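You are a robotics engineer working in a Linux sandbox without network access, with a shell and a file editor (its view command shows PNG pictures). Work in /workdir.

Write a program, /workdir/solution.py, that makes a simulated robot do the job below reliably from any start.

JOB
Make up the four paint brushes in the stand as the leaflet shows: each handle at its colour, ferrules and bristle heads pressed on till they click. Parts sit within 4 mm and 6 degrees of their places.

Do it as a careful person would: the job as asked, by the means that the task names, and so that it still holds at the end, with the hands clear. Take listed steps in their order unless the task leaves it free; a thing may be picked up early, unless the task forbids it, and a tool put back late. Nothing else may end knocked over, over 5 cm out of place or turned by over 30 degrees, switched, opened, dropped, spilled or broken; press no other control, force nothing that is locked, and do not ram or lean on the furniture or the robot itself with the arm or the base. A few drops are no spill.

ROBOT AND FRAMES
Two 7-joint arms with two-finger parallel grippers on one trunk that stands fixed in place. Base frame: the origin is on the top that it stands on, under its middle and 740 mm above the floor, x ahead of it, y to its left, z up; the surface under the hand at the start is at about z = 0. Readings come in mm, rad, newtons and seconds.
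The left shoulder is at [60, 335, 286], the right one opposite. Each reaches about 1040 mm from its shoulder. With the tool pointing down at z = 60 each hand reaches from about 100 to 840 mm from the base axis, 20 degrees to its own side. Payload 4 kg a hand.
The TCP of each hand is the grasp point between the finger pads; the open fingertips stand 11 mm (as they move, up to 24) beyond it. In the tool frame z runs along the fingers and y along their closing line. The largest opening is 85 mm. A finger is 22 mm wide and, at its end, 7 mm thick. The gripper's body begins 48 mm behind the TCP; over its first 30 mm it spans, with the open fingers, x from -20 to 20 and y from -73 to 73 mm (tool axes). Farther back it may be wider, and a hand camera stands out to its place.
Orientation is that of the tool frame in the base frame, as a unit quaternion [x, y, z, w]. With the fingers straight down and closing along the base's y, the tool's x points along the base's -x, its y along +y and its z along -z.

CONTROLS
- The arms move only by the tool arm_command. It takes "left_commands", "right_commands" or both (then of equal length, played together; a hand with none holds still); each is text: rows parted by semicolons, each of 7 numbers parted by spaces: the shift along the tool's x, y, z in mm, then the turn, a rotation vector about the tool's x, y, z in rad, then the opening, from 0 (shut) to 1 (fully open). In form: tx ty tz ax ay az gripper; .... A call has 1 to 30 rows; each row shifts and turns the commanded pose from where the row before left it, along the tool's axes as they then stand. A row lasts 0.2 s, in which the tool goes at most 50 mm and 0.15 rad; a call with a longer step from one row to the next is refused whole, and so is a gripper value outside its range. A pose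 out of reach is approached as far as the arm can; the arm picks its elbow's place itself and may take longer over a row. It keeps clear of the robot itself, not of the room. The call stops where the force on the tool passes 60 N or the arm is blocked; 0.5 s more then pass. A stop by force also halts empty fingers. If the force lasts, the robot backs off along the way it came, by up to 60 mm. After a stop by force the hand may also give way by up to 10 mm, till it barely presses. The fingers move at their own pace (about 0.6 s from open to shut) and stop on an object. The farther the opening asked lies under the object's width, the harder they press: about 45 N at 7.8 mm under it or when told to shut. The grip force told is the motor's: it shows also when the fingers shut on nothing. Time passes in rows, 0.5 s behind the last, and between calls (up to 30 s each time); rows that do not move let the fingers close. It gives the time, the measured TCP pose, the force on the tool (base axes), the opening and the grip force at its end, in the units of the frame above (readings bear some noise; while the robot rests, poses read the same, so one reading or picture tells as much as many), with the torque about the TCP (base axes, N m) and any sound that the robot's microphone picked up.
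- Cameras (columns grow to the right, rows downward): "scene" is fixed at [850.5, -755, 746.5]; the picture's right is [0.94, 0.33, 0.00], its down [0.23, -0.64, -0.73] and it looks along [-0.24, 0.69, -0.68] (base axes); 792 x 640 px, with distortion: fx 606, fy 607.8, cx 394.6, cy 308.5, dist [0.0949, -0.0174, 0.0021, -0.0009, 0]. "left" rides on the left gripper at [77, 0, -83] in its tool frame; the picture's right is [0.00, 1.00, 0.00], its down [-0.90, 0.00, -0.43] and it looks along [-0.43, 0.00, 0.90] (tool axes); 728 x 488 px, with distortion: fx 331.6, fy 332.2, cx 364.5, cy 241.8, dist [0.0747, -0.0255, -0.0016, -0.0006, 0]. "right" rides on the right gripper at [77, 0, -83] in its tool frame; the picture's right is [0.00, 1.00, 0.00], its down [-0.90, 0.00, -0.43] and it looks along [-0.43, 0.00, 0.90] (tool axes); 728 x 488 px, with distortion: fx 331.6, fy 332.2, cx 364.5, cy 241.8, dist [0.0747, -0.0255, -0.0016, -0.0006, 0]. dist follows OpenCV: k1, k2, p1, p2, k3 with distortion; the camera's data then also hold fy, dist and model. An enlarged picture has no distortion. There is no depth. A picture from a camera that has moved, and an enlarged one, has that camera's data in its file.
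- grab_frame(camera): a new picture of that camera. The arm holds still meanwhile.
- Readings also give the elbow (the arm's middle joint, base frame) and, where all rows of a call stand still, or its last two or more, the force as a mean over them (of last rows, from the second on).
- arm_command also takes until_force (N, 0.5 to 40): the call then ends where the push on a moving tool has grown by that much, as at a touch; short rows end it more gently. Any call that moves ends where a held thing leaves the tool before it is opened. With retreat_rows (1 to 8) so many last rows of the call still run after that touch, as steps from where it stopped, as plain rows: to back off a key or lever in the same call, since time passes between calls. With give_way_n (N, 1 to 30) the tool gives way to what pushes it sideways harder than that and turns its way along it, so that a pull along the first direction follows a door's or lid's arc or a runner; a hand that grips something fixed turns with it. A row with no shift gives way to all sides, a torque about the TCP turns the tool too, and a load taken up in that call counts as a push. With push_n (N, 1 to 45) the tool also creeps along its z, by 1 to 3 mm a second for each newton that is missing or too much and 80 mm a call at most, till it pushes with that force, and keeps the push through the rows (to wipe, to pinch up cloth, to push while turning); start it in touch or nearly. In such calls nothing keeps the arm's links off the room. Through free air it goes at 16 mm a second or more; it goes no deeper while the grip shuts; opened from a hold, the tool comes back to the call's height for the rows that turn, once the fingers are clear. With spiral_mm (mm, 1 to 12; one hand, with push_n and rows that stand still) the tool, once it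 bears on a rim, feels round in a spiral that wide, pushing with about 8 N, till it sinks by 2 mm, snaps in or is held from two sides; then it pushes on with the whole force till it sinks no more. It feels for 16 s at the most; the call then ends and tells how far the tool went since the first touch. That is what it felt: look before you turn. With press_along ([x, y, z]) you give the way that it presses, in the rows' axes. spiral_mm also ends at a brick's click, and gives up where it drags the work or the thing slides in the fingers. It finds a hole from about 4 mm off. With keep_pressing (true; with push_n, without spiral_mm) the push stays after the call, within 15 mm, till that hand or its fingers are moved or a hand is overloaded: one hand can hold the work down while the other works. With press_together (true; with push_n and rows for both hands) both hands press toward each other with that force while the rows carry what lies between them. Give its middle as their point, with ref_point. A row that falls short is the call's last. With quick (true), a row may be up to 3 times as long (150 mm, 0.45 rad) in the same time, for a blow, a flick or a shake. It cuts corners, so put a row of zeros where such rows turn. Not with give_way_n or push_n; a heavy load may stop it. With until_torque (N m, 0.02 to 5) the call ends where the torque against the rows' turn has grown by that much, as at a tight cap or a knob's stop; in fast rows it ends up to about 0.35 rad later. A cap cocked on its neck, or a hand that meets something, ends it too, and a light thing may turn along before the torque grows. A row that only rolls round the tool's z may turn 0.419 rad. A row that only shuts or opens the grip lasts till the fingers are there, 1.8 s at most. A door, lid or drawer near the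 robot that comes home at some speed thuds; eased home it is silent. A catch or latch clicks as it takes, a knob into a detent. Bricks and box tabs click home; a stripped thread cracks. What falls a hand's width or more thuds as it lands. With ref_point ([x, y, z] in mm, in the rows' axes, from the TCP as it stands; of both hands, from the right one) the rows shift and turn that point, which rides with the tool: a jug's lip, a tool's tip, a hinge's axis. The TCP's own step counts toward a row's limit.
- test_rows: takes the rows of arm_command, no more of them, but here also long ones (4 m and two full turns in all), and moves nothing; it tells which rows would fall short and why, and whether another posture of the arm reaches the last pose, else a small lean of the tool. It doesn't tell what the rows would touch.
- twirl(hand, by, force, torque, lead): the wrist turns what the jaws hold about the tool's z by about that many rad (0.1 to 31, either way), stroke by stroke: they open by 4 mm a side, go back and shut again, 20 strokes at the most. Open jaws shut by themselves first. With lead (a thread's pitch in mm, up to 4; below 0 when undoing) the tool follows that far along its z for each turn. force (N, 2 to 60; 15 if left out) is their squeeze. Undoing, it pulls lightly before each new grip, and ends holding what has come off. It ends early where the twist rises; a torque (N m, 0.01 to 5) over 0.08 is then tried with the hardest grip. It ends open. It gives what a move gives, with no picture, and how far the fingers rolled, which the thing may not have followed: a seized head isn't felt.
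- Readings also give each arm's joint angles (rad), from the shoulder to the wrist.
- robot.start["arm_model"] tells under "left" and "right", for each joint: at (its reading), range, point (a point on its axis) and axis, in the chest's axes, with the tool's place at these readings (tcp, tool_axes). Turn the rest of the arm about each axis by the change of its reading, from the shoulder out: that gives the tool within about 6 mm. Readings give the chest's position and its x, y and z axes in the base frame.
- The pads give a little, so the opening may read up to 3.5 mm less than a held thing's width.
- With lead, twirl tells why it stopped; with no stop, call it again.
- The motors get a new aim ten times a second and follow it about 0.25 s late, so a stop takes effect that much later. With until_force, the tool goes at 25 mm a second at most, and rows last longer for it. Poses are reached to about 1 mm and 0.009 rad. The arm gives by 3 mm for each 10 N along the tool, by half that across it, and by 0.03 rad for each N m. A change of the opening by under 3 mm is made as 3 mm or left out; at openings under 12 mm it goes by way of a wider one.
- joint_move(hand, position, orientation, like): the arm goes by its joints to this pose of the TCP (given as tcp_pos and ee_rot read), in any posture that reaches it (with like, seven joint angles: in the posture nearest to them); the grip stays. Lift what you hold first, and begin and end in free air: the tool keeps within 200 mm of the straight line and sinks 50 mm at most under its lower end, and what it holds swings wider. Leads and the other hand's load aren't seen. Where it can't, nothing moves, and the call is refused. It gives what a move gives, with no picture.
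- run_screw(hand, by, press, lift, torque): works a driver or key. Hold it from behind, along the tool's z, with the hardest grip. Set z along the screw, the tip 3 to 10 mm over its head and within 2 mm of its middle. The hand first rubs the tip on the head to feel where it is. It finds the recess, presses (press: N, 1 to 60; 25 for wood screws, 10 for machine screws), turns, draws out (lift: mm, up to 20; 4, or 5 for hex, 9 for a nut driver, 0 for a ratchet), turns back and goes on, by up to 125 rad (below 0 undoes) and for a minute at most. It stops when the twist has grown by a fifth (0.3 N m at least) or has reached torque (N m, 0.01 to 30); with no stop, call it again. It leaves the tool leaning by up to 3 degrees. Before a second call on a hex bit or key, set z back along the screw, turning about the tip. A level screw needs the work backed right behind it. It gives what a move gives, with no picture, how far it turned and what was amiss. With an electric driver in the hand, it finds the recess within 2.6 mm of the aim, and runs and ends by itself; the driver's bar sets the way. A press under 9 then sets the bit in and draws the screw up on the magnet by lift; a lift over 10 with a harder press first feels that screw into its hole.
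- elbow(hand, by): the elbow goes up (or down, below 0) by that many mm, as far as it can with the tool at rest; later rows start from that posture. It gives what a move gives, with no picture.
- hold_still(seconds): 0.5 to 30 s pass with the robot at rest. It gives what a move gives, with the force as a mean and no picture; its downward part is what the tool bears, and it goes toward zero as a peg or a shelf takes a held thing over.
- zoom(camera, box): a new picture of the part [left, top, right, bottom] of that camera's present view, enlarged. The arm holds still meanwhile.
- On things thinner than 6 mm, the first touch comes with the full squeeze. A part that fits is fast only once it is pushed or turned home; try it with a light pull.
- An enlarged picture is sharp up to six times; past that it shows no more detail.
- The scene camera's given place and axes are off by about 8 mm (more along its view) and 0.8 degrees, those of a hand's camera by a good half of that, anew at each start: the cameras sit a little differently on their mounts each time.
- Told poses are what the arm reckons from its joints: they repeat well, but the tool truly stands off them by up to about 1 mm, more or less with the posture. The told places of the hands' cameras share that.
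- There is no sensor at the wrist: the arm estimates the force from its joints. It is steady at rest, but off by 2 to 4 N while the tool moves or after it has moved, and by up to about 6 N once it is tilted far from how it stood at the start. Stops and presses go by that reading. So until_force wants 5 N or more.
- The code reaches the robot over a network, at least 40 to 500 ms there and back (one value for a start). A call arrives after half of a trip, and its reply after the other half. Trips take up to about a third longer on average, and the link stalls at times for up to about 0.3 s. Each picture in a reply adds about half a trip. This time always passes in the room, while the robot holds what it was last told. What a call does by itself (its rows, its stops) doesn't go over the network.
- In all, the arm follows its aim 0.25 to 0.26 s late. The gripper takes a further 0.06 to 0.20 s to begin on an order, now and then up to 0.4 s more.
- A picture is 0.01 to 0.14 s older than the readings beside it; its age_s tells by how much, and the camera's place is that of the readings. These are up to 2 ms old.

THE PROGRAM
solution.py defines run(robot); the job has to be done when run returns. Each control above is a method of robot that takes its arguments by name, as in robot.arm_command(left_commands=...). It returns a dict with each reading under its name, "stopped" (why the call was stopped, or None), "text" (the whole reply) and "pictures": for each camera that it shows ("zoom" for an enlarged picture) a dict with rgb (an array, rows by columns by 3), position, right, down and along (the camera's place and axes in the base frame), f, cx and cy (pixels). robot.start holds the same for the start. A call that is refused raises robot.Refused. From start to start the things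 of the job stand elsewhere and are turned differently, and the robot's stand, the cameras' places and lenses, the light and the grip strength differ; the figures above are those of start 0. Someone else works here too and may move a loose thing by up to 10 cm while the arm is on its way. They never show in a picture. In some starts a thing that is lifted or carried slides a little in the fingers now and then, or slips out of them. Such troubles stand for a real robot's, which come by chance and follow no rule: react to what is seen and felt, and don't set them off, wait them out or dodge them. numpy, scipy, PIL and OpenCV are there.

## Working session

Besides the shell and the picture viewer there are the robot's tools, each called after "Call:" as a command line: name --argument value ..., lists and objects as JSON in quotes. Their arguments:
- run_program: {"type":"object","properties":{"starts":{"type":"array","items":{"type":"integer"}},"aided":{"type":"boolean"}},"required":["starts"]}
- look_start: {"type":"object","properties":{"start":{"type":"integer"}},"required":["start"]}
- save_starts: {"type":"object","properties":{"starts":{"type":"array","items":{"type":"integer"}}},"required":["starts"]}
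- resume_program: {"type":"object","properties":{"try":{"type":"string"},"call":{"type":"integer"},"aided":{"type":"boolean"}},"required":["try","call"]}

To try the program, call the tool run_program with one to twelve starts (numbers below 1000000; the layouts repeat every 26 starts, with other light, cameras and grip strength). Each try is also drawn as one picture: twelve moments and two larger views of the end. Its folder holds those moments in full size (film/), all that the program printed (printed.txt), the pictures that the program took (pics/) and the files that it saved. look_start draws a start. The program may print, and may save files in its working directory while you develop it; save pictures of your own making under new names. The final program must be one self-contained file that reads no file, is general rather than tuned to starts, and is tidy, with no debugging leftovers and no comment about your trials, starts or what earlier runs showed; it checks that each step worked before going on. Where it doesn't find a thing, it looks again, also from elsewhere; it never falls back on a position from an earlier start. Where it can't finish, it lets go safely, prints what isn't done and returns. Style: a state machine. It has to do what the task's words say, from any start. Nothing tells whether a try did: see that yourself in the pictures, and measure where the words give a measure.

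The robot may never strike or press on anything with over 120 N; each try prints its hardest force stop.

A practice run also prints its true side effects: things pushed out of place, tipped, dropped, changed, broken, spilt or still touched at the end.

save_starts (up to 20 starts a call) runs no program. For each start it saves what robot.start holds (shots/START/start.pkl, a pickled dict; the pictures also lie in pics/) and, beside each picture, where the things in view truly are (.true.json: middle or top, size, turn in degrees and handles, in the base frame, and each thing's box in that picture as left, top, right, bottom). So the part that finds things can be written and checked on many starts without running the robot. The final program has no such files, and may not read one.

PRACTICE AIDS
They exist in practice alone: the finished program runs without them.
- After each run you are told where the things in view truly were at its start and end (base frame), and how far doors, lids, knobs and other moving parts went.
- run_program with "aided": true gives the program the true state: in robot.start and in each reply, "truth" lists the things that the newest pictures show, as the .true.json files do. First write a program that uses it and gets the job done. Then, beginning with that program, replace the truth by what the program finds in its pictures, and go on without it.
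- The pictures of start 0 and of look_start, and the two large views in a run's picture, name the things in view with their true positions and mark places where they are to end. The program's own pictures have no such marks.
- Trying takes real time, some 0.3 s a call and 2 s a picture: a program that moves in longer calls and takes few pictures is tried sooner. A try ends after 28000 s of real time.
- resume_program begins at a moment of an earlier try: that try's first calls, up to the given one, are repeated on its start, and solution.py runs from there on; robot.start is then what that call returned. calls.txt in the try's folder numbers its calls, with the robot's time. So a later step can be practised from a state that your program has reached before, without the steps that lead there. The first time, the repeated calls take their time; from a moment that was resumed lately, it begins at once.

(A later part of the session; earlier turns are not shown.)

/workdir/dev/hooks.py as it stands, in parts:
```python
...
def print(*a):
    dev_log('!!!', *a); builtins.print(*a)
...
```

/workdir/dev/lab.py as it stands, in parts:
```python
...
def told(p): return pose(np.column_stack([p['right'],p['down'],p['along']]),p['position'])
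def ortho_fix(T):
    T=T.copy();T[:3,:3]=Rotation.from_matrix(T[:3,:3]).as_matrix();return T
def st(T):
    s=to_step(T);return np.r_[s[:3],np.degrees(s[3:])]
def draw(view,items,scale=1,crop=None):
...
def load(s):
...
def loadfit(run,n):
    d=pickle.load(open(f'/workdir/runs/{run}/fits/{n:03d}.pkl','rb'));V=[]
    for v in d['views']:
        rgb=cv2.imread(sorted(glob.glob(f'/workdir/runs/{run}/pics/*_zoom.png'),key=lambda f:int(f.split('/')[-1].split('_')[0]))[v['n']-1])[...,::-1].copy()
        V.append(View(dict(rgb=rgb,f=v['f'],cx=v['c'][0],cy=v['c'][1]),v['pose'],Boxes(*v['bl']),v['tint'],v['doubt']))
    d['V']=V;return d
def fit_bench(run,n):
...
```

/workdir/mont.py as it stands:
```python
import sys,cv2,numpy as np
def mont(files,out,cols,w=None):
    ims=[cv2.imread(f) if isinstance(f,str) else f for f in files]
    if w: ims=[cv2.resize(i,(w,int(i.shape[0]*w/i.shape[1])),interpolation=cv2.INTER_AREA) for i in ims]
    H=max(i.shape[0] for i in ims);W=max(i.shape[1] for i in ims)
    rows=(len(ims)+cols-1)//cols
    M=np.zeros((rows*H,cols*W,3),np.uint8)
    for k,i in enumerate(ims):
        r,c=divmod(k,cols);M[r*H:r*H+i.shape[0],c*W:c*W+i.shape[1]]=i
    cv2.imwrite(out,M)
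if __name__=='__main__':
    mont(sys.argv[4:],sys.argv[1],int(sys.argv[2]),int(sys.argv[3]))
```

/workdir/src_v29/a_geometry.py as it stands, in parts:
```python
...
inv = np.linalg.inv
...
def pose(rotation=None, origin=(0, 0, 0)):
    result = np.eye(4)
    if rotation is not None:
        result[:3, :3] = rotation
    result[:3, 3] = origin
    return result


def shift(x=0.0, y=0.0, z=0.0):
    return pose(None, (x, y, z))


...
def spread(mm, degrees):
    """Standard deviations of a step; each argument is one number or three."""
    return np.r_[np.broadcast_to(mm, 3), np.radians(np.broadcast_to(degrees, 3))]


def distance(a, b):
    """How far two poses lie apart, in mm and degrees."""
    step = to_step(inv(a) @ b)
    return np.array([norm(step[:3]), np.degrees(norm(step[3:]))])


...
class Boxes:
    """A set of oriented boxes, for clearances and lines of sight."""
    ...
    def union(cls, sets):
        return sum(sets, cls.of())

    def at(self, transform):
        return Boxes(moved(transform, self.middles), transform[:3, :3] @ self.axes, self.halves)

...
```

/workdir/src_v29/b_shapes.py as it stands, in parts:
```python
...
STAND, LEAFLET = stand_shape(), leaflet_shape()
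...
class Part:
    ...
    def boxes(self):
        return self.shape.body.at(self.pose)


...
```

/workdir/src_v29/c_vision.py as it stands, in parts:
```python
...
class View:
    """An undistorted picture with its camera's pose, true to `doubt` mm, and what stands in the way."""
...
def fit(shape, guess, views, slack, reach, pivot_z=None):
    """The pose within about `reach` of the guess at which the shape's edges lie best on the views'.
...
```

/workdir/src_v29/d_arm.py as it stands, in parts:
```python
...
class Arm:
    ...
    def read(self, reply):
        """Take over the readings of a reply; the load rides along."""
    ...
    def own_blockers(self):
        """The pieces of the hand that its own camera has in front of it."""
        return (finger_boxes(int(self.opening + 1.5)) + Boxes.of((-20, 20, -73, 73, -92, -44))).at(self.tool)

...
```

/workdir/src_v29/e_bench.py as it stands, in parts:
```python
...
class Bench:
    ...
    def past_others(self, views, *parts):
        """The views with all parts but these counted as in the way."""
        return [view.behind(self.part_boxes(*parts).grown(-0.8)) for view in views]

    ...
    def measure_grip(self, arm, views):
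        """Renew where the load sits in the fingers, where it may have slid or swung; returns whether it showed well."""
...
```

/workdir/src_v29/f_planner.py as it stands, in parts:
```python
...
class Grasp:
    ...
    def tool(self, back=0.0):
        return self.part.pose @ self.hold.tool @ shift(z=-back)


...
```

```bash
cd /workdir && sed -n 1,330p src/c_vision.py
```

```text
# ---------------------------------------------------------------- seeing

DIRECTIONS = 8
COLOUR_AXES = np.array([[1 / 3, 1 / 3, 1 / 3], [1, -1, 0], [0, 1, -1]], np.float32)
LOOK_TABLE = np.array(list(LOOKS.values()), np.float32)


def likeness(colours, looks):
    off = (colours - LOOK_TABLE[looks, 0]) / LOOK_TABLE[looks, 1]
    return 1 / (1 + (np.einsum("...k,...k->...", off, off) / 3.5) ** 2)


class View:
    """An undistorted picture with its camera's pose, true to `doubt` mm, and what stands in the way."""

    def __init__(self, picture, camera_pose, blockers, tint=0.0, doubt=0.01):
        self.rgb, self.f = picture["rgb"], picture["f"]
        self.centre = np.array([picture["cx"], picture["cy"]])
        self.size = np.array(self.rgb.shape[1::-1])
        self.pose, self.blockers, self.doubt = camera_pose, blockers, doubt
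        self.colours = cv2.transform(np.log(self.rgb.astype(np.float32) + 12), COLOUR_AXES) - np.float32(tint)
        self.tint, self.serial = tint, DEV.pics  #DEV

    def behind(self, boxes):
        """The same view with more things in the way."""
        view = copy.copy(self)
        view.blockers += boxes
        return view

    @property
    def eye(self):
        return self.pose[:3, 3]

    @cached_property
    def sketch(self):
        """Byte maps for the coarse search: one for each look, then edges by their direction."""
        smooth = cv2.GaussianBlur(self.colours, (0, 0), 0.7)
        maps = [(255 * likeness(smooth, k)).astype(np.uint8) for k in range(len(LOOKS))]
        dx, dy = cv2.Sobel(smooth, -1, 1, 0) / 3, cv2.Sobel(smooth, -1, 0, 1) / 3
        doubled = np.einsum("ijk,ijk->ij", dx - dy, dx + dy) + 2j * np.einsum("ijk,ijk->ij", dx, dy)
        contrast = np.maximum(np.sqrt(np.abs(doubled)) - 0.04, 0)
        strength, direction = contrast / (contrast + 0.1), np.angle(-doubled)
        tolerance = max(1.0, 1.7 * self.f * abs(self.pose[2, 2]) / self.eye[2])
        disc = cv2.getStructuringElement(cv2.MORPH_ELLIPSE, (2 * round(tolerance) + 1,) * 2)
        for k in range(DIRECTIONS):
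            along = strength * np.maximum(np.cos(direction - np.float32(2 * np.pi * k / DIRECTIONS)), 0) ** 2
            maps.append((255 * cv2.GaussianBlur(cv2.dilate(along, disc), (0, 0), tolerance / 2)).astype(np.uint8))
        return np.array(maps)

    def on_level(self, pixels, height):
        """The points at this height that the pixels show."""
        rays = np.c_[(pixels - self.centre) / self.f, np.ones(len(pixels))] @ self.pose[:3, :3].T
        return self.eye + rays * (height - self.eye[2]) / np.minimum(rays[:, 2:], -1e-3)

    def project(self, points):
        """Pixels and depths."""
        local = (points - self.eye) @ self.pose[:3, :3]
        depth = np.maximum(local[..., 2], 1.0)
        return local[..., :2] / depth[..., None] * self.f + self.centre, depth

    def shows(self, points, border=3):
        pixels, _ = self.project(points)
        inside = ((pixels > border) & (pixels < self.size - 1 - border)).all(1)
        return inside & ~self.blockers.hide(points, self.eye)

    def sample(self, pixels, blur):
        grid = np.clip(pixels.reshape(len(pixels), -1, 2), 0, self.size - 1)
        left, top = np.maximum(grid.min((0, 1)) - 3 * blur, 0).astype(int)
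        right, bottom = (grid.max((0, 1)) + 3 * blur + 2).astype(int)
        image = cv2.GaussianBlur(self.colours[top:bottom, left:right], (0, 0), blur)
        grid = (grid - (left, top)).astype(np.float32)
        values = cv2.remap(image, grid, None, cv2.INTER_LINEAR, borderMode=cv2.BORDER_REPLICATE)
        return values.reshape(*pixels.shape[:-1], 3)


def shown_lengths(edges, eye):
    """How much of each edge shows, in mm, from an eye given in the edges' frame."""
    sight = unit(eye[..., None, :] - edges["middle"])
    facing = (np.einsum("efi,...ei->...ef", edges["faces"], sight) > 0).sum(-1)
    lengths = 2 * norm(cross(edges["half"], sight), axis=-1)
    return np.choose(facing, (0, 1, edges["crease"])) * edges["weight"] * lengths * (lengths > 1)


BINS = 20
OFFSETS = np.arange(-BINS, BINS + 1)
PULL = np.exp(-0.5 * ((OFFSETS[:, None] - OFFSETS) / 2.5) ** 2)


def visible_edges(shape, place, view):
    """The shape's edges that the view shows, each with the weight that it deserves there."""
    eye = moved(inv(place), view.eye)
    edges = shape.edges.copy()
    edges["weight"] = shown_lengths(edges, eye)
    edges = edges[edges["weight"] > 0]
    edges = edges[view.shows(moved(place, edges["middle"])) & ~shape.core.hide(edges["middle"], eye)]
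    sight = unit(eye - edges["middle"])
    if shape.shiny:
        # Upright tin mirrors the board and barely shows; tin that faces up stands out by its hue.
        lit = ((edges["faces"] @ place[2, :3] > 0.6) & (np.einsum("efi,ei->ef", edges["faces"], sight) > 0)).any(1)
        edges["weight"][~lit] *= 0.3
        edges["gain"][lit] = (0.15, 1, 1)
    # Edges that fall together in the picture share their weight.
    across = unit(cross(edges["half"], sight))
    apart = edges["middle"][None] - edges["middle"][:, None]
    crowd = (across @ across.T) ** 8 * np.exp(-(np.einsum("ijk,ik->ij", apart, across) / 1.3) ** 2
                                              - (np.einsum("ijk,ik->ij", apart, cross(across, sight)) / 4) ** 2)
    edges["weight"] = edges["weight"] ** 2 / (crowd @ edges["weight"])
    return edges, across


def edge_samples(shape, place, pivot_z, view, reach):
    """What the picture shows across each visible edge, within `reach` mm of it.

    Returns per edge: its weight; its outward way; how it moves with a step about the pivot;
    for each offset the place and the strength of the picture's edge that draws it from there;
    and how it moves with a sideways slip of the camera.
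    """
    edges, across = visible_edges(shape, place, view)
    if not len(edges):
        return None
    pitch = reach / BINS
    grid = (edges["middle"][:, None, None] + edges["half"][:, None, None] * np.linspace(-0.8, 0.8, 5)[:, None, None]
            + across[:, None, None] * (np.arange(-BINS - 2, BINS + 3) * pitch)[:, None])
    pixels, depth = view.project(moved(place, grid))
    pixel_pitch = pitch * view.f / depth.mean()
    blur = max(0.8, 0.6 * pixel_pitch)
    profile = view.sample(pixels, blur).mean(1) * edges["gain"][:, None]
    profile = gaussian_filter1d(profile, max(0.3, 0.45 / pixel_pitch), axis=1, mode="nearest")
    slope = norm(profile[:, 2:] - profile[:, :-2], axis=2) * max(1.0, 1.8 / pixel_pitch)
    before, here, after = slope[:, :-2], slope[:, 1:-1], slope[:, 2:]
    contrast = np.maximum(here - 0.025, 0) * (here > before) * (here >= after)
    strength = contrast / (contrast + 0.07)
    exact = (OFFSETS + 0.5 * (after - before) / np.maximum(2 * here - before - after, 1e-6)) * pitch
    drawn_by = (strength[:, None] * PULL).argmax(2)
    outward = across * np.sign((across * (edges["middle"] - shape.height / 2 * Z)).sum(1, keepdims=True))
    return (edges["weight"], outward, np.c_[across, cross(edges["middle"] - pivot_z * Z, across)],
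            np.take_along_axis(exact, drawn_by, 1), np.take_along_axis(strength, drawn_by, 1),
            across @ place[:3, :3].T @ view.pose[:3, :2])


def colour_match(shape, place, views):
    """How well the shape's visible faces have their looks, from 0 to 1."""
    points, normals = moved(place, shape.patches["place"]), shape.patches["normal"] @ place[:3, :3].T
    upward, sideways = shape.patches["looks"].T
    looks = np.where(normals[:, 2] > 0.6, upward, sideways)
    matches = [[0.6]]
    for view in views:
        shown = (looks >= 0) & ((unit(view.eye - points) * normals).sum(1) > 0.2) & view.shows(points)
        if shown.any():
            matches.append(likeness(view.sample(view.project(points[shown])[0], 0.8), looks[shown]))
    return np.concatenate(matches).mean()


@dataclass
class Fit:
    """A fitted pose. seen and matched are lengths of edge; firmness is the matched share on the worst side."""
    shape: Shape
    pose: np.ndarray
    seen: float = 0.0
    matched: float = 0.0
    firmness: float = 0.0
    colour: float = 0.0
    covariance: np.ndarray = None
    discount: float = 0.0

    def boxes(self):
        return self.shape.body.at(self.pose)

    @property
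    def share(self):
        return self.matched / max(self.seen, 40.0)

    @property
    def outline(self):
        return (self.share + self.firmness) / 2

    @property
    def merit(self):
        return (2 * self.outline + self.colour) / 3 - self.discount


def fit(shape, guess, views, slack, reach, pivot_z=None):
    """The pose within about `reach` of the guess at which the shape's edges lie best on the views'.

    slack holds the standard deviations of the guess, about the point pivot_z on its axis.
    Many random starts run downhill at once; each view may slip sideways by its doubt.
    """
    random = np.random.default_rng(0)
    pivot_z = shape.height / 2 if pivot_z is None else pivot_z
    slack = np.r_[slack, np.repeat([view.doubt for view in views], 2)]
    prior, state, place = np.diag(slack ** -2.0), np.zeros(len(slack)), guess
    edge_per_reading = 4.0
    grain = np.median([norm(view.eye - guess[:3, 3]) / view.f for view in views] or [1.0])
    sharpest = np.hypot(0.35, 0.9 * grain)
    for reach, starts in ((reach, 200), (min(reach, 4.0), 60), (2.0, 1)):
        samples = []
        for k, view in enumerate(views):
            slip = shift(*view.pose[:3, :2] @ state[6 + 2 * k:8 + 2 * k])
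            if found := edge_samples(shape, slip @ place, pivot_z, view, reach):
                samples.append((*found[:-1], np.kron(np.eye(len(views))[k], found[-1])))
        if not samples:
            return Fit(shape, guess)
        weights, outward, moves, targets, strengths, slips = map(np.concatenate, zip(*samples))
        moves, readings, rows = np.c_[moves, slips], weights / edge_per_reading, np.arange(len(weights))
        scatter = inv(moves.T * weights @ moves / weights.sum() / (0.3 * reach) ** 2 + prior)
        steps = random.normal(size=(starts, len(slack))) @ np.linalg.cholesky(scatter).T
        steps *= (np.linspace(0, 1, starts) ** 0.3 / np.maximum(1, np.abs(steps @ moves.T).max(1) / reach))[:, None]
        for width in np.geomspace(*np.maximum(sharpest, (0.25 * reach, 0.07 * reach)), 8):
            offsets = steps @ moves.T
            bins = np.clip(np.rint(offsets * BINS / reach), -BINS, BINS).astype(int) + BINS
            misses = targets[rows, bins] - offsets
            holds = readings * strengths[rows, bins] * np.exp(-0.5 * (misses / width) ** 2)
            scores = holds.sum(1) - 0.5 * (((steps + state) / slack) ** 2).sum(1)
            kept = np.argsort(-scores)[:max(1, int(0.75 * len(steps)))]
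            steps, holds, misses = steps[kept], holds[kept], misses[kept]
            information = moves.T * holds[:, None] @ moves / width ** 2 + prior
            pull = (holds * misses) @ moves / width ** 2 - (steps + state) @ prior
            steps += np.linalg.solve(information, pull[..., None])[..., 0]
        state += steps[0]
        place = guess @ shift(z=pivot_z) @ from_step(state[:6]) @ shift(z=-pivot_z)
    matched = holds[0] * edge_per_reading
    sides = np.maximum(np.c_[outward, -outward], 0) ** 4
    return Fit(shape, place, weights.sum(), matched.sum(), ((matched @ sides + 6) / (weights @ sides + 10)).min(),
               colour_match(shape, place, views), inv(information[0])[:6, :6])


def templates(shape, places, view):
    """For each pose, the pixels at which the shape shows, the sketch's map for each of them, and their weights."""
    eyes = (inv(places) @ np.r_[view.eye, 1])[:, :3]
    lengths = shown_lengths(shape.edges, eyes).cumsum(1)
    picks = (lengths[:, None] < (np.linspace(0.01, 0.99, 40) * lengths[:, -1:])[..., None]).sum(2)
    edges = shape.edges[picks]
    looks = np.where(places[:, 2, :3] @ shape.patches["normal"].T > 0.6, *shape.patches["looks"].T)
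    spots = np.broadcast_to(shape.patches["place"], (*looks.shape, 3))
    ends = np.concatenate([edges["middle"], spots, edges["middle"] + edges["half"]], 1)
    ends = view.project(ends @ places[:, :3, :3].transpose(0, 2, 1) + places[:, None, :3, 3])[0]
    directions = np.rint(np.angle((ends[:, -40:] - ends[:, :40]) @ (1, 1j)) / np.pi * DIRECTIONS).astype(int)
    shown = ((unit(eyes[:, None] - spots) * shape.patches["normal"]).sum(2) > 0.2) & (looks >= 0)
    weights = np.c_[np.full(picks.shape, 0.65 / 40), 0.35 * shown / np.maximum(shown.sum(1, keepdims=True), 1)]
    return ends[:, :-40], np.c_[len(LOOKS) + directions % DIRECTIONS, np.maximum(looks, 0)], np.float32(weights / 255)


def coarse_poses(shape, rest, view, allowed, count):
    """The likeliest (score, pose) pairs of a shape that rests in this way."""
    spot = moved(rest.pose, rest.spot)
    pixels = np.argwhere(view.sketch[LOOK_NAMES.index(rest.look)] > 110)[:, ::-1]
    seeds = view.on_level(pixels, spot[2])
    _, chosen = np.unique(seeds[:, :2] // 3 @ (1, 1e4), return_index=True)
    chosen = chosen[allowed(seeds[chosen])]
    chosen = chosen[view.shows(seeds[chosen])]
    pixels, seeds = pixels[chosen], seeds[chosen]
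    turned = np.array([turn(Z, yaw) @ shift(*-spot) @ rest.pose for yaw in rest.yaws])
    tiles = seeds[:, :2] // 60 @ (1, 1e4)
    scores = np.zeros((len(seeds), len(turned)))
    for tile in np.unique(tiles):
        inside = tiles == tile
        if inside.sum() < 3:
            continue
        middle = seeds[inside].mean(0)
        ends, layers, weights = templates(shape, shift(*middle) @ turned, view)
        offsets = np.rint(ends - view.project(middle)[0]).astype(int)
        row = (1, view.size[0])
        cells = (pixels[inside] @ row)[:, None, None] + (offsets @ row + layers * view.size.prod())
        scores[inside] = np.einsum("syp,yp->sy", view.sketch.take(cells, mode="clip"), weights)
    found = []
    while len(found) < count and scores.max(initial=0) > 0.45:
        seed, yaw = np.unravel_index(scores.argmax(), scores.shape)
        found.append((scores[seed, yaw], shift(*seeds[seed]) @ turned[yaw]))
        scores[norm(seeds - seeds[seed], axis=1) < 15] = 0
    return found


def fit_tumbled(shape, guess, views):
    """Fit a part that lies near the guess at any slant: a swarm of poses closes in on the views' sketches."""
    random, middle = np.random.default_rng(0), shift(z=shape.height / 2)
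    places = (guess @ middle)[None]
    views = [view for view in views if view.shows(shape.body.at(guess).corners(3)).mean() > 0.5]
    for size in np.geomspace(1, 0.06, 8) if views else ():
        steps = random.normal(size=(900, 6)) * size * spread(10, 24)
        moves = np.tile(np.eye(4), (len(steps), 1, 1))
        moves[:, :3, :3], moves[:, :3, 3] = Rotation.from_rotvec(steps[:, 3:]).as_matrix(), steps[:, :3]
        places = np.r_[places, random.choice(places, len(moves)) @ moves]
        scores = np.zeros(len(places))
        for view in views:
            pixels, layers, weights = templates(shape, places @ inv(middle), view)
            pixels = np.clip(np.rint(pixels), 0, view.size - 1).astype(int)
            scores += (view.sketch[layers, pixels[..., 1], pixels[..., 0]] * weights).sum(1)
        places = places[np.argsort(-scores)[:30]]
    return replace(fit(shape, places[0] @ inv(middle), views, spread(3, 6), 5), discount=0.08)


POOR_MERIT, FAIR_MERIT, SURE_MERIT = 0.41, 0.55, 0.71


def resting_poses(shape, place, ground):
    """The poses close to this one in which the shape lies still on the ground, a function for heights."""
    middle = moved(place, shape.height / 2 * Z)
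    up = max((*place[:3, :3].T, *-place[:3, :3].T), key=lambda axis: axis[2])
    level = turn_onto(up, Z) @ shift(*-middle) @ place
    points = moved(level, shape.body.corners(9))
    supports = ground(points + middle)
    flat = np.r_[Z, points[:, 2].min() - np.percentile(supports, 30, method="lower")]
    planes = np.vstack([ConvexHull(np.c_[points[:, :2], supports - points[:, 2]]).equations, flat])
    planes = planes[planes[:, 2] > 0.75]
    balances = np.array([(0, 0), (4, 0), (-4, 0), (0, 4), (0, -4)])
    heights = -(balances @ planes[:, :2].T + planes[:, 3]) / planes[:, 2]
    heights[:, -1] = np.inf
    planes = np.vstack([planes[heights.argmin(1)], flat])
    distinct = [plane for k, plane in enumerate(planes)
                if (norm((planes[:k] - plane) * (25, 25, 0, 1), axis=1) > 1.5).all()]
    return [shift(*middle[:2], -plane[3] / plane[2]) @ turn_onto(Z, plane[:3]) @ level for plane in distinct]


def resting_slack(place, along, about, height, tilt):
    upright = np.arange(3) == np.abs(place[2, :3]).argmax()
    return spread(np.where(upright, height, along), np.where(upright, about, tilt))


def fit_resting(shape, guess, views, ground, reach=8):
    """Fit a loose part: as it would rest on the ground, or else, at a discount, leaning on something."""
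    fits = []
    for place in resting_poses(shape, guess, ground):
        play = (0.3, 0.3) if np.abs(place[2, :3]).max() > 0.999 else (1.0, 2.0)
        fits.append(fit(shape, place, views, resting_slack(place, reach / 2, reach, *play), reach))
    best = max(fits, key=lambda found: found.merit)
    if best.merit < SURE_MERIT:
        leaning = replace(fit(shape, guess, views, spread(4, 9), reach), discount=0.05)
        best = max(best, leaning, key=lambda found: found.merit)
    return best
```

```bash
cd /workdir && cat dev/lab.py; grep -n "wide head" runs/030_start57/log.txt | cut -c1-220; cat runs/029_start57/pics/542_zoom.json
```

```text
import sys,pickle,time,glob,json
sys.path.insert(0,'/workdir')
for f in ('a_geometry','b_shapes','c_vision','d_arm','e_bench','f_planner'): exec(compile(open(f'/workdir/src/{f}.py').read(),f,'exec'))
from mont import mont
np.set_printoptions(precision=2,suppress=True,linewidth=200)
def told(p): return pose(np.column_stack([p['right'],p['down'],p['along']]),p['position'])
def ortho_fix(T):
    T=T.copy();T[:3,:3]=Rotation.from_matrix(T[:3,:3]).as_matrix();return T
def st(T):
    s=to_step(T);return np.r_[s[:3],np.degrees(s[3:])]
def draw(view,items,scale=1,crop=None):
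    im=cv2.resize(view.rgb[...,::-1],None,fx=scale,fy=scale,interpolation=cv2.INTER_CUBIC)
    allp=[]
    for shape,T,col in items:
        e=visible_edges(shape,T,view)[0]
        a=(view.project(moved(T,e['middle']-e['half']*.6))[0]+.5)*scale-.5;b=(view.project(moved(T,e['middle']+e['half']*.6))[0]+.5)*scale-.5
        allp.append(a)
        for p,q in zip(a,b): cv2.line(im,tuple((p*16).round().astype(int)),tuple((q*16).round().astype(int)),col,1,cv2.LINE_AA,4)
    if crop:
        p=np.concatenate(allp)
        if len(p):
            c=(p.min(0)+p.max(0))/2;h=np.ptp(p,axis=0).max()*.62+8
            im=cv2.warpAffine(im,np.array([[1,0,h-c[0]],[0,1,h-c[1]]]).round(),(int(2*h),int(2*h)))
        im=cv2.resize(im,(crop,crop),interpolation=cv2.INTER_AREA)
    return im
def load(s):
    d=pickle.load(open(f'/workdir/runs/011_start{s}/data.pkl','rb'))
    for x in d['data']:
        bl=Boxes.of()
        for n,(T,e,o) in x['arms'].items(): bl+=(finger_boxes(round(o)) if n==x['cam'] else hand_boxes(o)).at(T)
        x['view']=View(x['pic'],ortho_fix(told(x['pic'])),bl)
    t=[t for t in d['truth'] if t['name']=='brush stand'][0]
    d['B']=shift(*t['centre'][:2])@turn(Z,t['yaw']-90)
    return d
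def solve_dims(make,P,free,obs,reach,width,sig=3.0):
    """obs: list of [key,pose,views,slack]; one Gauss-Newton step over dims with poses marginalised."""
    A=np.eye(len(free))/sig**2;b=np.zeros(len(free));cache={};back=[];tot=[0,0]
    for o in obs:
        key,T,views,slack=o
        if key not in cache:
            S=make(P,key);D=[]
            for k in free:
                Q=dict(P);Q[k]+=1e-5;D.append((make(Q,key).edges['middle']-S.edges['middle'])/1e-5)
            cache[key]=S,np.stack(D,2)
        S,D=cache[key]
        sm=[x for v in views if (x:=edge_samples(S,T,T,v,reach))]
        if not sm: continue
        w,J,tg,sg,ch=map(np.concatenate,zip(*sm))
        r=tg[:,BINS];h=w*sg[:,BINS]*np.exp(-.5*(r/width)**2);tot[0]+=h.sum();tot[1]+=w.sum();h=h/4/width**2
        K=np.einsum('ni,nik->nk',J[:,:3],D[ch])
        H=J.T@(J*h[:,None])+np.diag(slack**-2.);C=J.T@(K*h[:,None]);g=J.T@(h*r)
        A+=K.T@(K*h[:,None])-C.T@inv(H)@C;b+=K.T@(h*r)-C.T@inv(H)@g;back.append((o,H,C,g))
    d=np.linalg.solve(A,b)
    for k,x in zip(free,d): P[k]+=x
    for o,H,C,g in back: o[1]=o[1]@from_step(inv(H)@(g-C@d))
    return tot[0]/tot[1],np.sqrt(np.diag(inv(A)))
def loadcal(s):
    d=load(s);c=pickle.load(open('/workdir/dev/cal.pkl','rb'))[s];d['B']=c['B']
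    for x in d['data']: x['view'].pose=x['view'].pose@c[x['cam']]
    return d
def loadfull(s):
    d=loadcal(s);B=d['B'];tint={}
    for x in d['data']:
        v=x['view']
        if x['tag'] in('cal','stand'):
            p=moved(B,[(u,w,9) for u in(-75,65,90) for w in range(-200,201,20)]);p=p[v.shows(p)]
            tint.setdefault(x['cam'],[]).append(np.median(v.sample(v.project(p)[0],2),0))
    for x in d['data']:
        v=x['view'];x['view']=View(x['pic'],v.pose,v.blockers+(STAND.body+RACK).at(B).grown(-1),np.median(tint[x['cam']],0))
    return d
def mkground(B):
    def ground(p):
        G=BOARD+RACK+STAND.body;q=moved(inv(B),p)
        return ((abs(q[:,None,:2]-G.middles[:,:2])<G.halves[:,:2]).all(2)*(G.middles+G.halves)[:,2]).max(1)
    def allowed(p):
        q=moved(inv(B),p);return (abs(q[:,0]-70)<200)&(abs(q[:,1])<520)
    return ground,allowed
def dev_reply(*a): pass
def dev_fit(*a): pass
def dev_picture(*a): pass
def truth_bench(s):
    class R: start=pickle.load(open(f'/workdir/shots/{s}/start.pkl','rb'))
    b=Bench(R);th={}
    for f in glob.glob(f'/workdir/shots/{s}/pics/*.true.json'):
        for t in json.load(open(f))['things']: th[t['name'],tuple(t['centre'])]=t
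    th=list(th.values());t=[t for t in th if t['name']=='brush stand'][0]
    b.board=b.stand=shift(*t['centre'][:2])@turn(Z,t['yaw']-90)
    for p in b.parts:
        c=[t for t in th if all(w in t['name'] for w in p.name.split()[-2:])]
        if not c: continue
        t=c[0];th.remove(t);h=p.shape.height/2
        T=shift(*t['centre'])@turn(Z,t['yaw']+180*(p.kind is HANDLE))@turn(X,t['tilt'])@shift(z=-h)
        p.pose=min(resting_poses(p.shape,T,b.ground),key=lambda T:abs(p.shape.body.at(T).corners()[:,2].max()-t['foot_top_z'][1]))
    return b
class DEV: pics=0
def dev_log(*a): print(*a)
def loadfit(run,n):
    d=pickle.load(open(f'/workdir/runs/{run}/fits/{n:03d}.pkl','rb'));V=[]
    for v in d['views']:
        rgb=cv2.imread(sorted(glob.glob(f'/workdir/runs/{run}/pics/*_zoom.png'),key=lambda f:int(f.split('/')[-1].split('_')[0]))[v['n']-1])[...,::-1].copy()
        V.append(View(dict(rgb=rgb,f=v['f'],cx=v['c'][0],cy=v['c'][1]),v['pose'],Boxes(*v['bl']),v['tint'],v['doubt']))
    d['V']=V;return d
def fit_bench(run,n):
    d=pickle.load(open(f'/workdir/runs/{run}/fits/{n:03d}.pkl','rb'))
    class R: start=pickle.load(open(f'/workdir/shots/{int(run.split("start")[1])%26}/start.pkl','rb'))
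    b=Bench(R);b.board=d['B'];b.stand=d['stand'];b.calibrated=True
    for p,(n,T,s) in zip(b.parts,d['parts']): p.pose=T;p.seated=s
    b.N={p.name:p for p in b.parts}
    for a in b.arms:
        a.tool,a.joints,a.opening,a.grip,l=d['arms'][a.name];a.load=b.N.get(l);a.elbow=a.chain.forward(a.joints)[1]
    return b
18:   fit 9 found wide head merit 0.80 share 0.81 firm 0.65 col 0.93 seen 762 at [149.9 191.5  43.1] err [ 0.   0.2 -1.3] tilt 0.1/0 
246:== APPROACH wide head left real 813 cpu 96 clock 819 call 465 rss 250
247:   fit 65 track wide head merit 0.79 share 0.80 firm 0.64 col 0.94 seen 458 at [149.9 191.4  43. ] err [ 0.1  0.1 -1.4] tilt 0.4/0 
248:== PICK wide head left real 818 cpu 96 clock 828 call 468 rss 250
249:== CARRY wide head left real 824 cpu 96 clock 836 call 472 rss 250
250:== ALIGN wide head left real 824 cpu 96 clock 836 call 472 rss 250
251:   fit 66 grip wide head merit 0.72 share 0.81 firm 0.67 col 0.67 seen 331 at [-24.1 -25.1 250.1] err [ 0.1 -0.1 -1. ] tilt 0.3/0 
253:== INSERT wide head left real 833 cpu 97 clock 842 call 476 rss 250
255:== PRESS wide head left real 839 cpu 97 clock 847 call 479 rss 250
259:== LET_GO wide head left real 845 cpu 97 clock 851 call 481 rss 250
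261:== VERIFY wide head left real 849 cpu 97 clock 856 call 484 rss 250
262:   fit 68 seated wide head merit 0.68 share 0.80 firm 0.70 col 0.55 seen 417 at [ -0.2 -24.7 217.1] err [-0.   0.3 -1. ] tilt 0.4/0 
263:== CHOOSE wide head left real 851 cpu 97 clock 856 call 486 rss 250
315:   fit 81 seated wide head merit 0.70 share 0.76 firm 0.68 col 0.66 seen 510 at [  0.1 -24.7 217.8] err [ 0.3  0.2 -0.3] tilt 0.2/0 
{"position": [460.0, -116.9, 348.4], "right": [-1.0, -0.0037, 0.0005], "down": [-0.0032, 0.9027, 0.4301], "along": [-0.0021, 0.4301, -0.9027], "f": 461.9, "cx": 395.9, "cy": 152.5, "age_s": 0.052}
```

```bash
cd /workdir && cat > dev/t30.py <<'E'
exec(open('/workdir/dev/lab.py').read())
def case57():
    run='030_start57';d=loadfit(run,66);b=fit_bench(run,66)
    pics=sorted(glob.glob(f'/workdir/runs/{run}/pics/*_zoom.json'),key=lambda f:int(f.split('/')[-1].split('_')[0]))
    arm=b.arms[0];V=[]
    old=[ortho_fix(told(json.load(open(pics[v['n']-1])))) for v in d['views']]
    new=[json.load(open(f'/workdir/runs/029_start57/pics/{n}_zoom.json')) for n in (542,543)]
    arm.tool=ortho_fix(told(new[0]))@inv(old[0])@arm.tool
    arm.opening=7.0
    for k,(v,o,j,n) in enumerate(zip(d['views'],old,new,(542,543))):
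        rgb=cv2.imread(f'/workdir/runs/029_start57/pics/{n}_zoom.png')[...,::-1].copy()
        bl=Boxes.union(a.own_blockers() if (a is arm and k==0) else a.boxes() for a in b.arms)+STAND.core.at(b.stand)
        V.append(View(dict(rgb=rgb,f=j['f'],cx=j['cx'],cy=j['cy']),ortho_fix(told(j))@inv(o)@v['pose'],bl,v['tint'],v['doubt']))
    arm.load.pose=arm.tool@arm.grip
    return b,arm,V
if __name__=='__main__':
    b,arm,V=case57();part=arm.load;g0=arm.grip.copy();p0=part.pose.copy()
    def dev_fit(tag,part,f,views): print(tag,'merit %.2f share %.2f firm %.2f col %.2f seen %d'%(f.merit,f.share,f.firmness,f.colour,f.seen))
    print(b.measure_grip(arm,V), 'change', st(inv(p0)@part.pose), distance(p0,part.pose))
    wrong=part.pose
    views=b.past_others(V,part)
    best=None
    for z in range(0,46,6):
        f=fit(part.shape,shift(z=-z)@p0,views,spread((3,.4,3),(.6,4,.6)),8,40)
        print(z,'merit %.2f share %.2f firm %.2f col %.2f seen %d'%(f.merit,f.share,f.firmness,f.colour,f.seen),st(inv(p0)@f.pose))
        if best is None or f.share>best.share: best=f
    ims=[cv2.resize(draw(v,[(part.shape,wrong,(0,0,255)),(part.shape,best.pose,(0,255,0))]),None,fx=600/v.size[1],fy=600/v.size[1]) for v in V]
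    cv2.imwrite('/tmp/m.png',np.hstack(ims))
E
PYTHONPATH=dev:. python dev/t30.py
```

```text
Traceback (most recent call last):
  File "/workdir/dev/t30.py", line 1, in <module>
    exec(open('/workdir/dev/lab.py').read())
    ~~~~^^^^^^^^^^^^^^^^^^^^^^^^^^^^^^^^^^^^
  File "<string>", line 3, in <module>
  File "a_geometry", line 14, in <module>
    arm.load.pose=arm.tool@arm.grip
    ^^^^^^
ModuleNotFoundError: No module named 'cv2'
```

View /tmp/m.png

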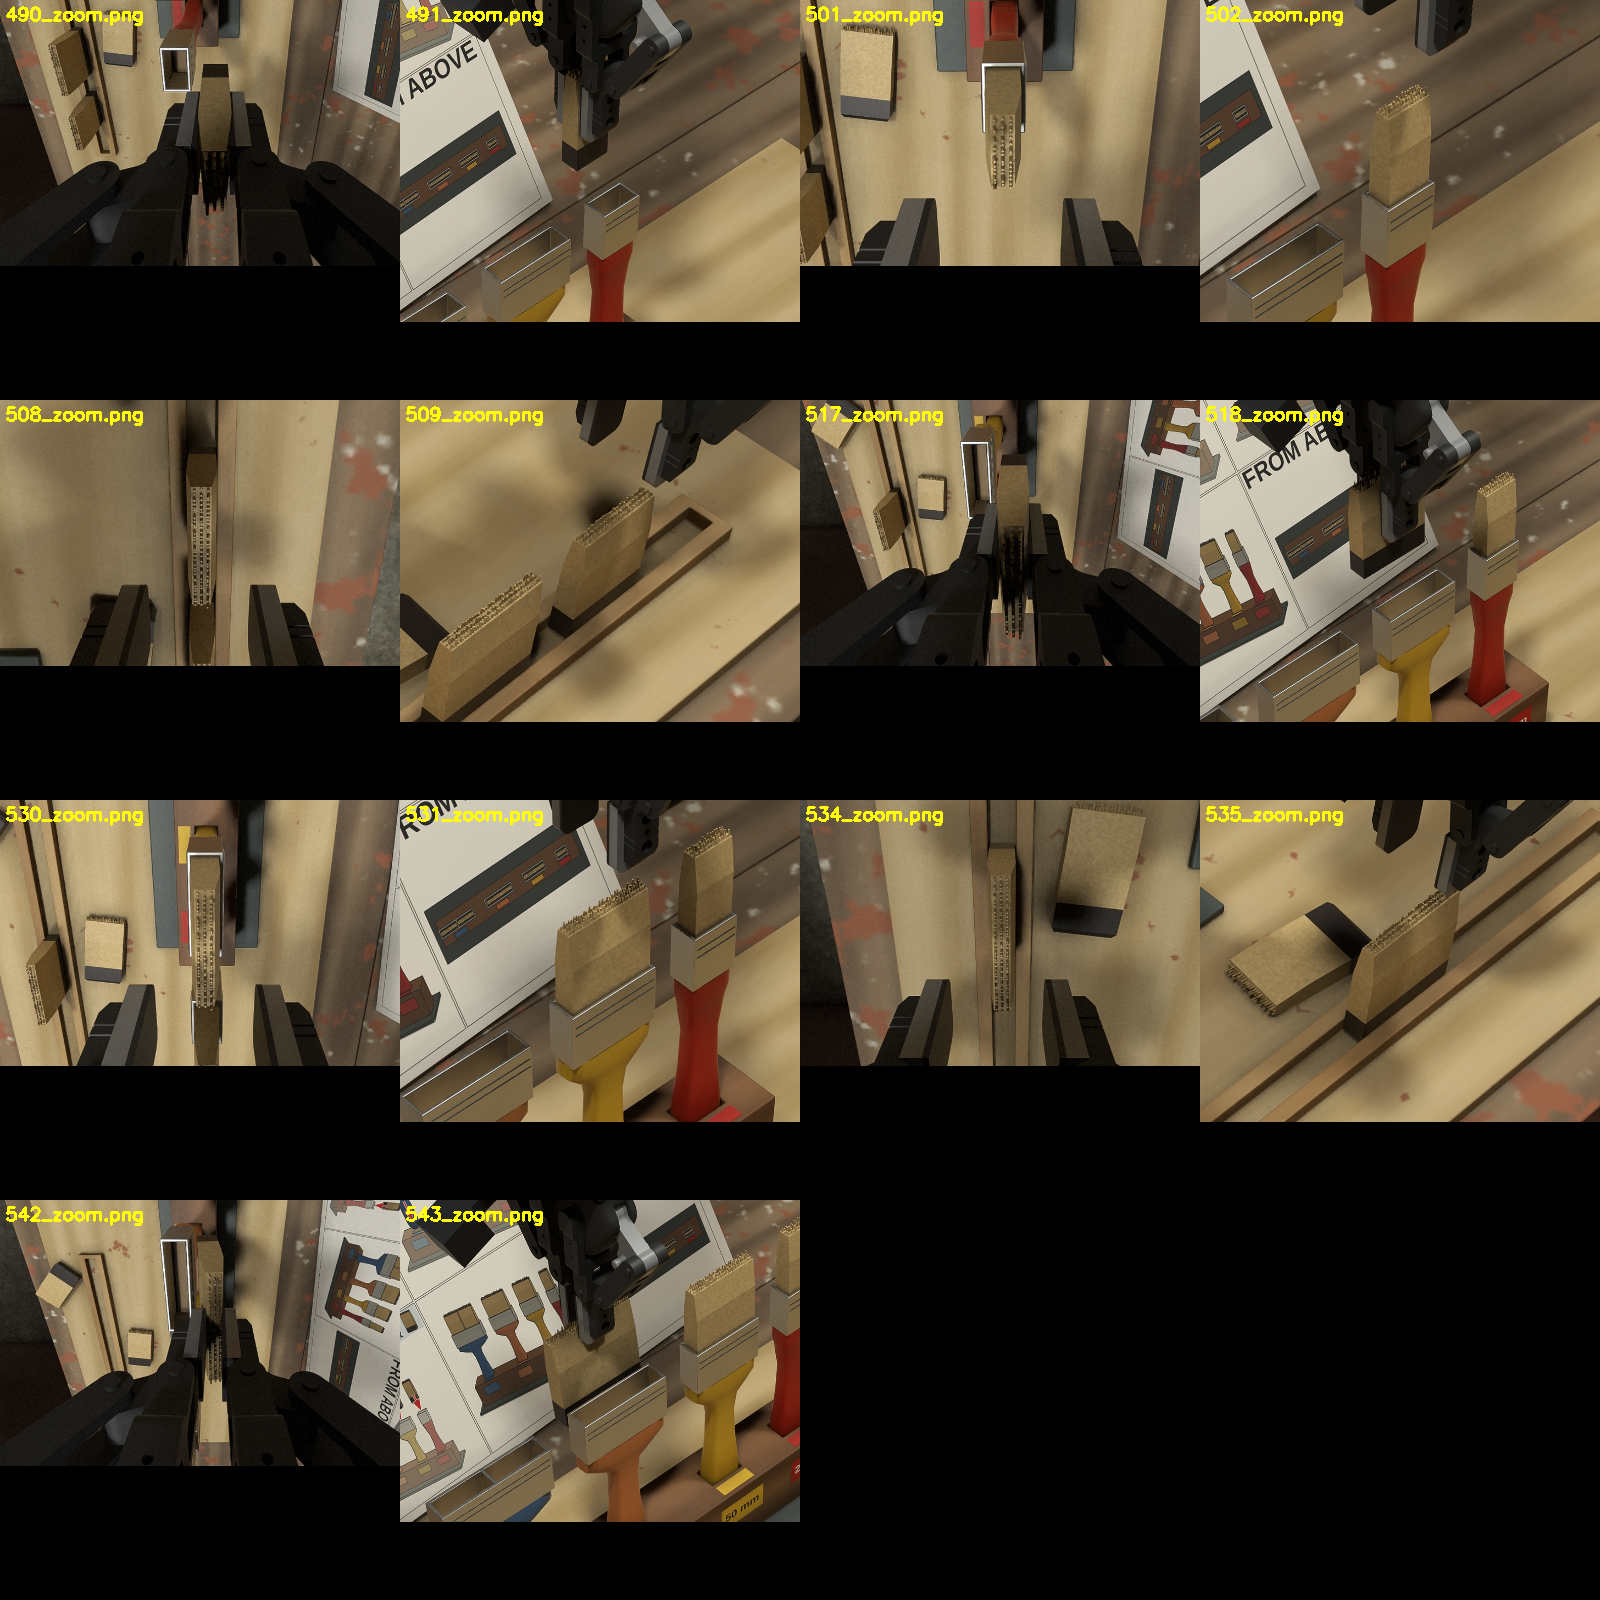

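```bash
cd /workdir && python dev/t30.py
```

```text
grip merit 0.43 share 0.48 firm 0.41 col 0.40 seen 294
True change [ 17.56  -0.58   6.57   0.15 -36.96   0.48] [18.75 36.96]
0 merit 0.42 share 0.42 firm 0.41 col 0.42 seen 327 [-0.37 -0.63 -4.56 -0.34  0.2   0.14]
6 merit 0.41 share 0.41 firm 0.40 col 0.42 seen 328 [ 1.44 -0.53 -5.18 -0.26 -0.42 -0.  ]
12 merit 0.45 share 0.51 firm 0.43 col 0.41 seen 348 [  0.15  -0.69 -19.59  -0.08  -0.81  -0.25]
18 merit 0.47 share 0.52 firm 0.45 col 0.44 seen 361 [  0.42  -0.5  -20.99  -0.02  -0.62  -0.01]
24 merit 0.49 share 0.55 firm 0.43 col 0.49 seen 349 [  3.08  -0.14 -28.91  -0.09  -3.55   0.24]
30 merit 0.50 share 0.56 firm 0.43 col 0.51 seen 342 [  3.47  -0.76 -31.2   -0.55  -3.14  -0.4 ]
36 merit 0.54 share 0.65 firm 0.57 col 0.38 seen 325 [  4.57  -0.88 -36.69  -0.59  -1.77  -0.61]
42 merit 0.52 share 0.64 firm 0.53 col 0.39 seen 324 [  2.29  -0.86 -38.27  -1.25  -1.7   -0.58]
```

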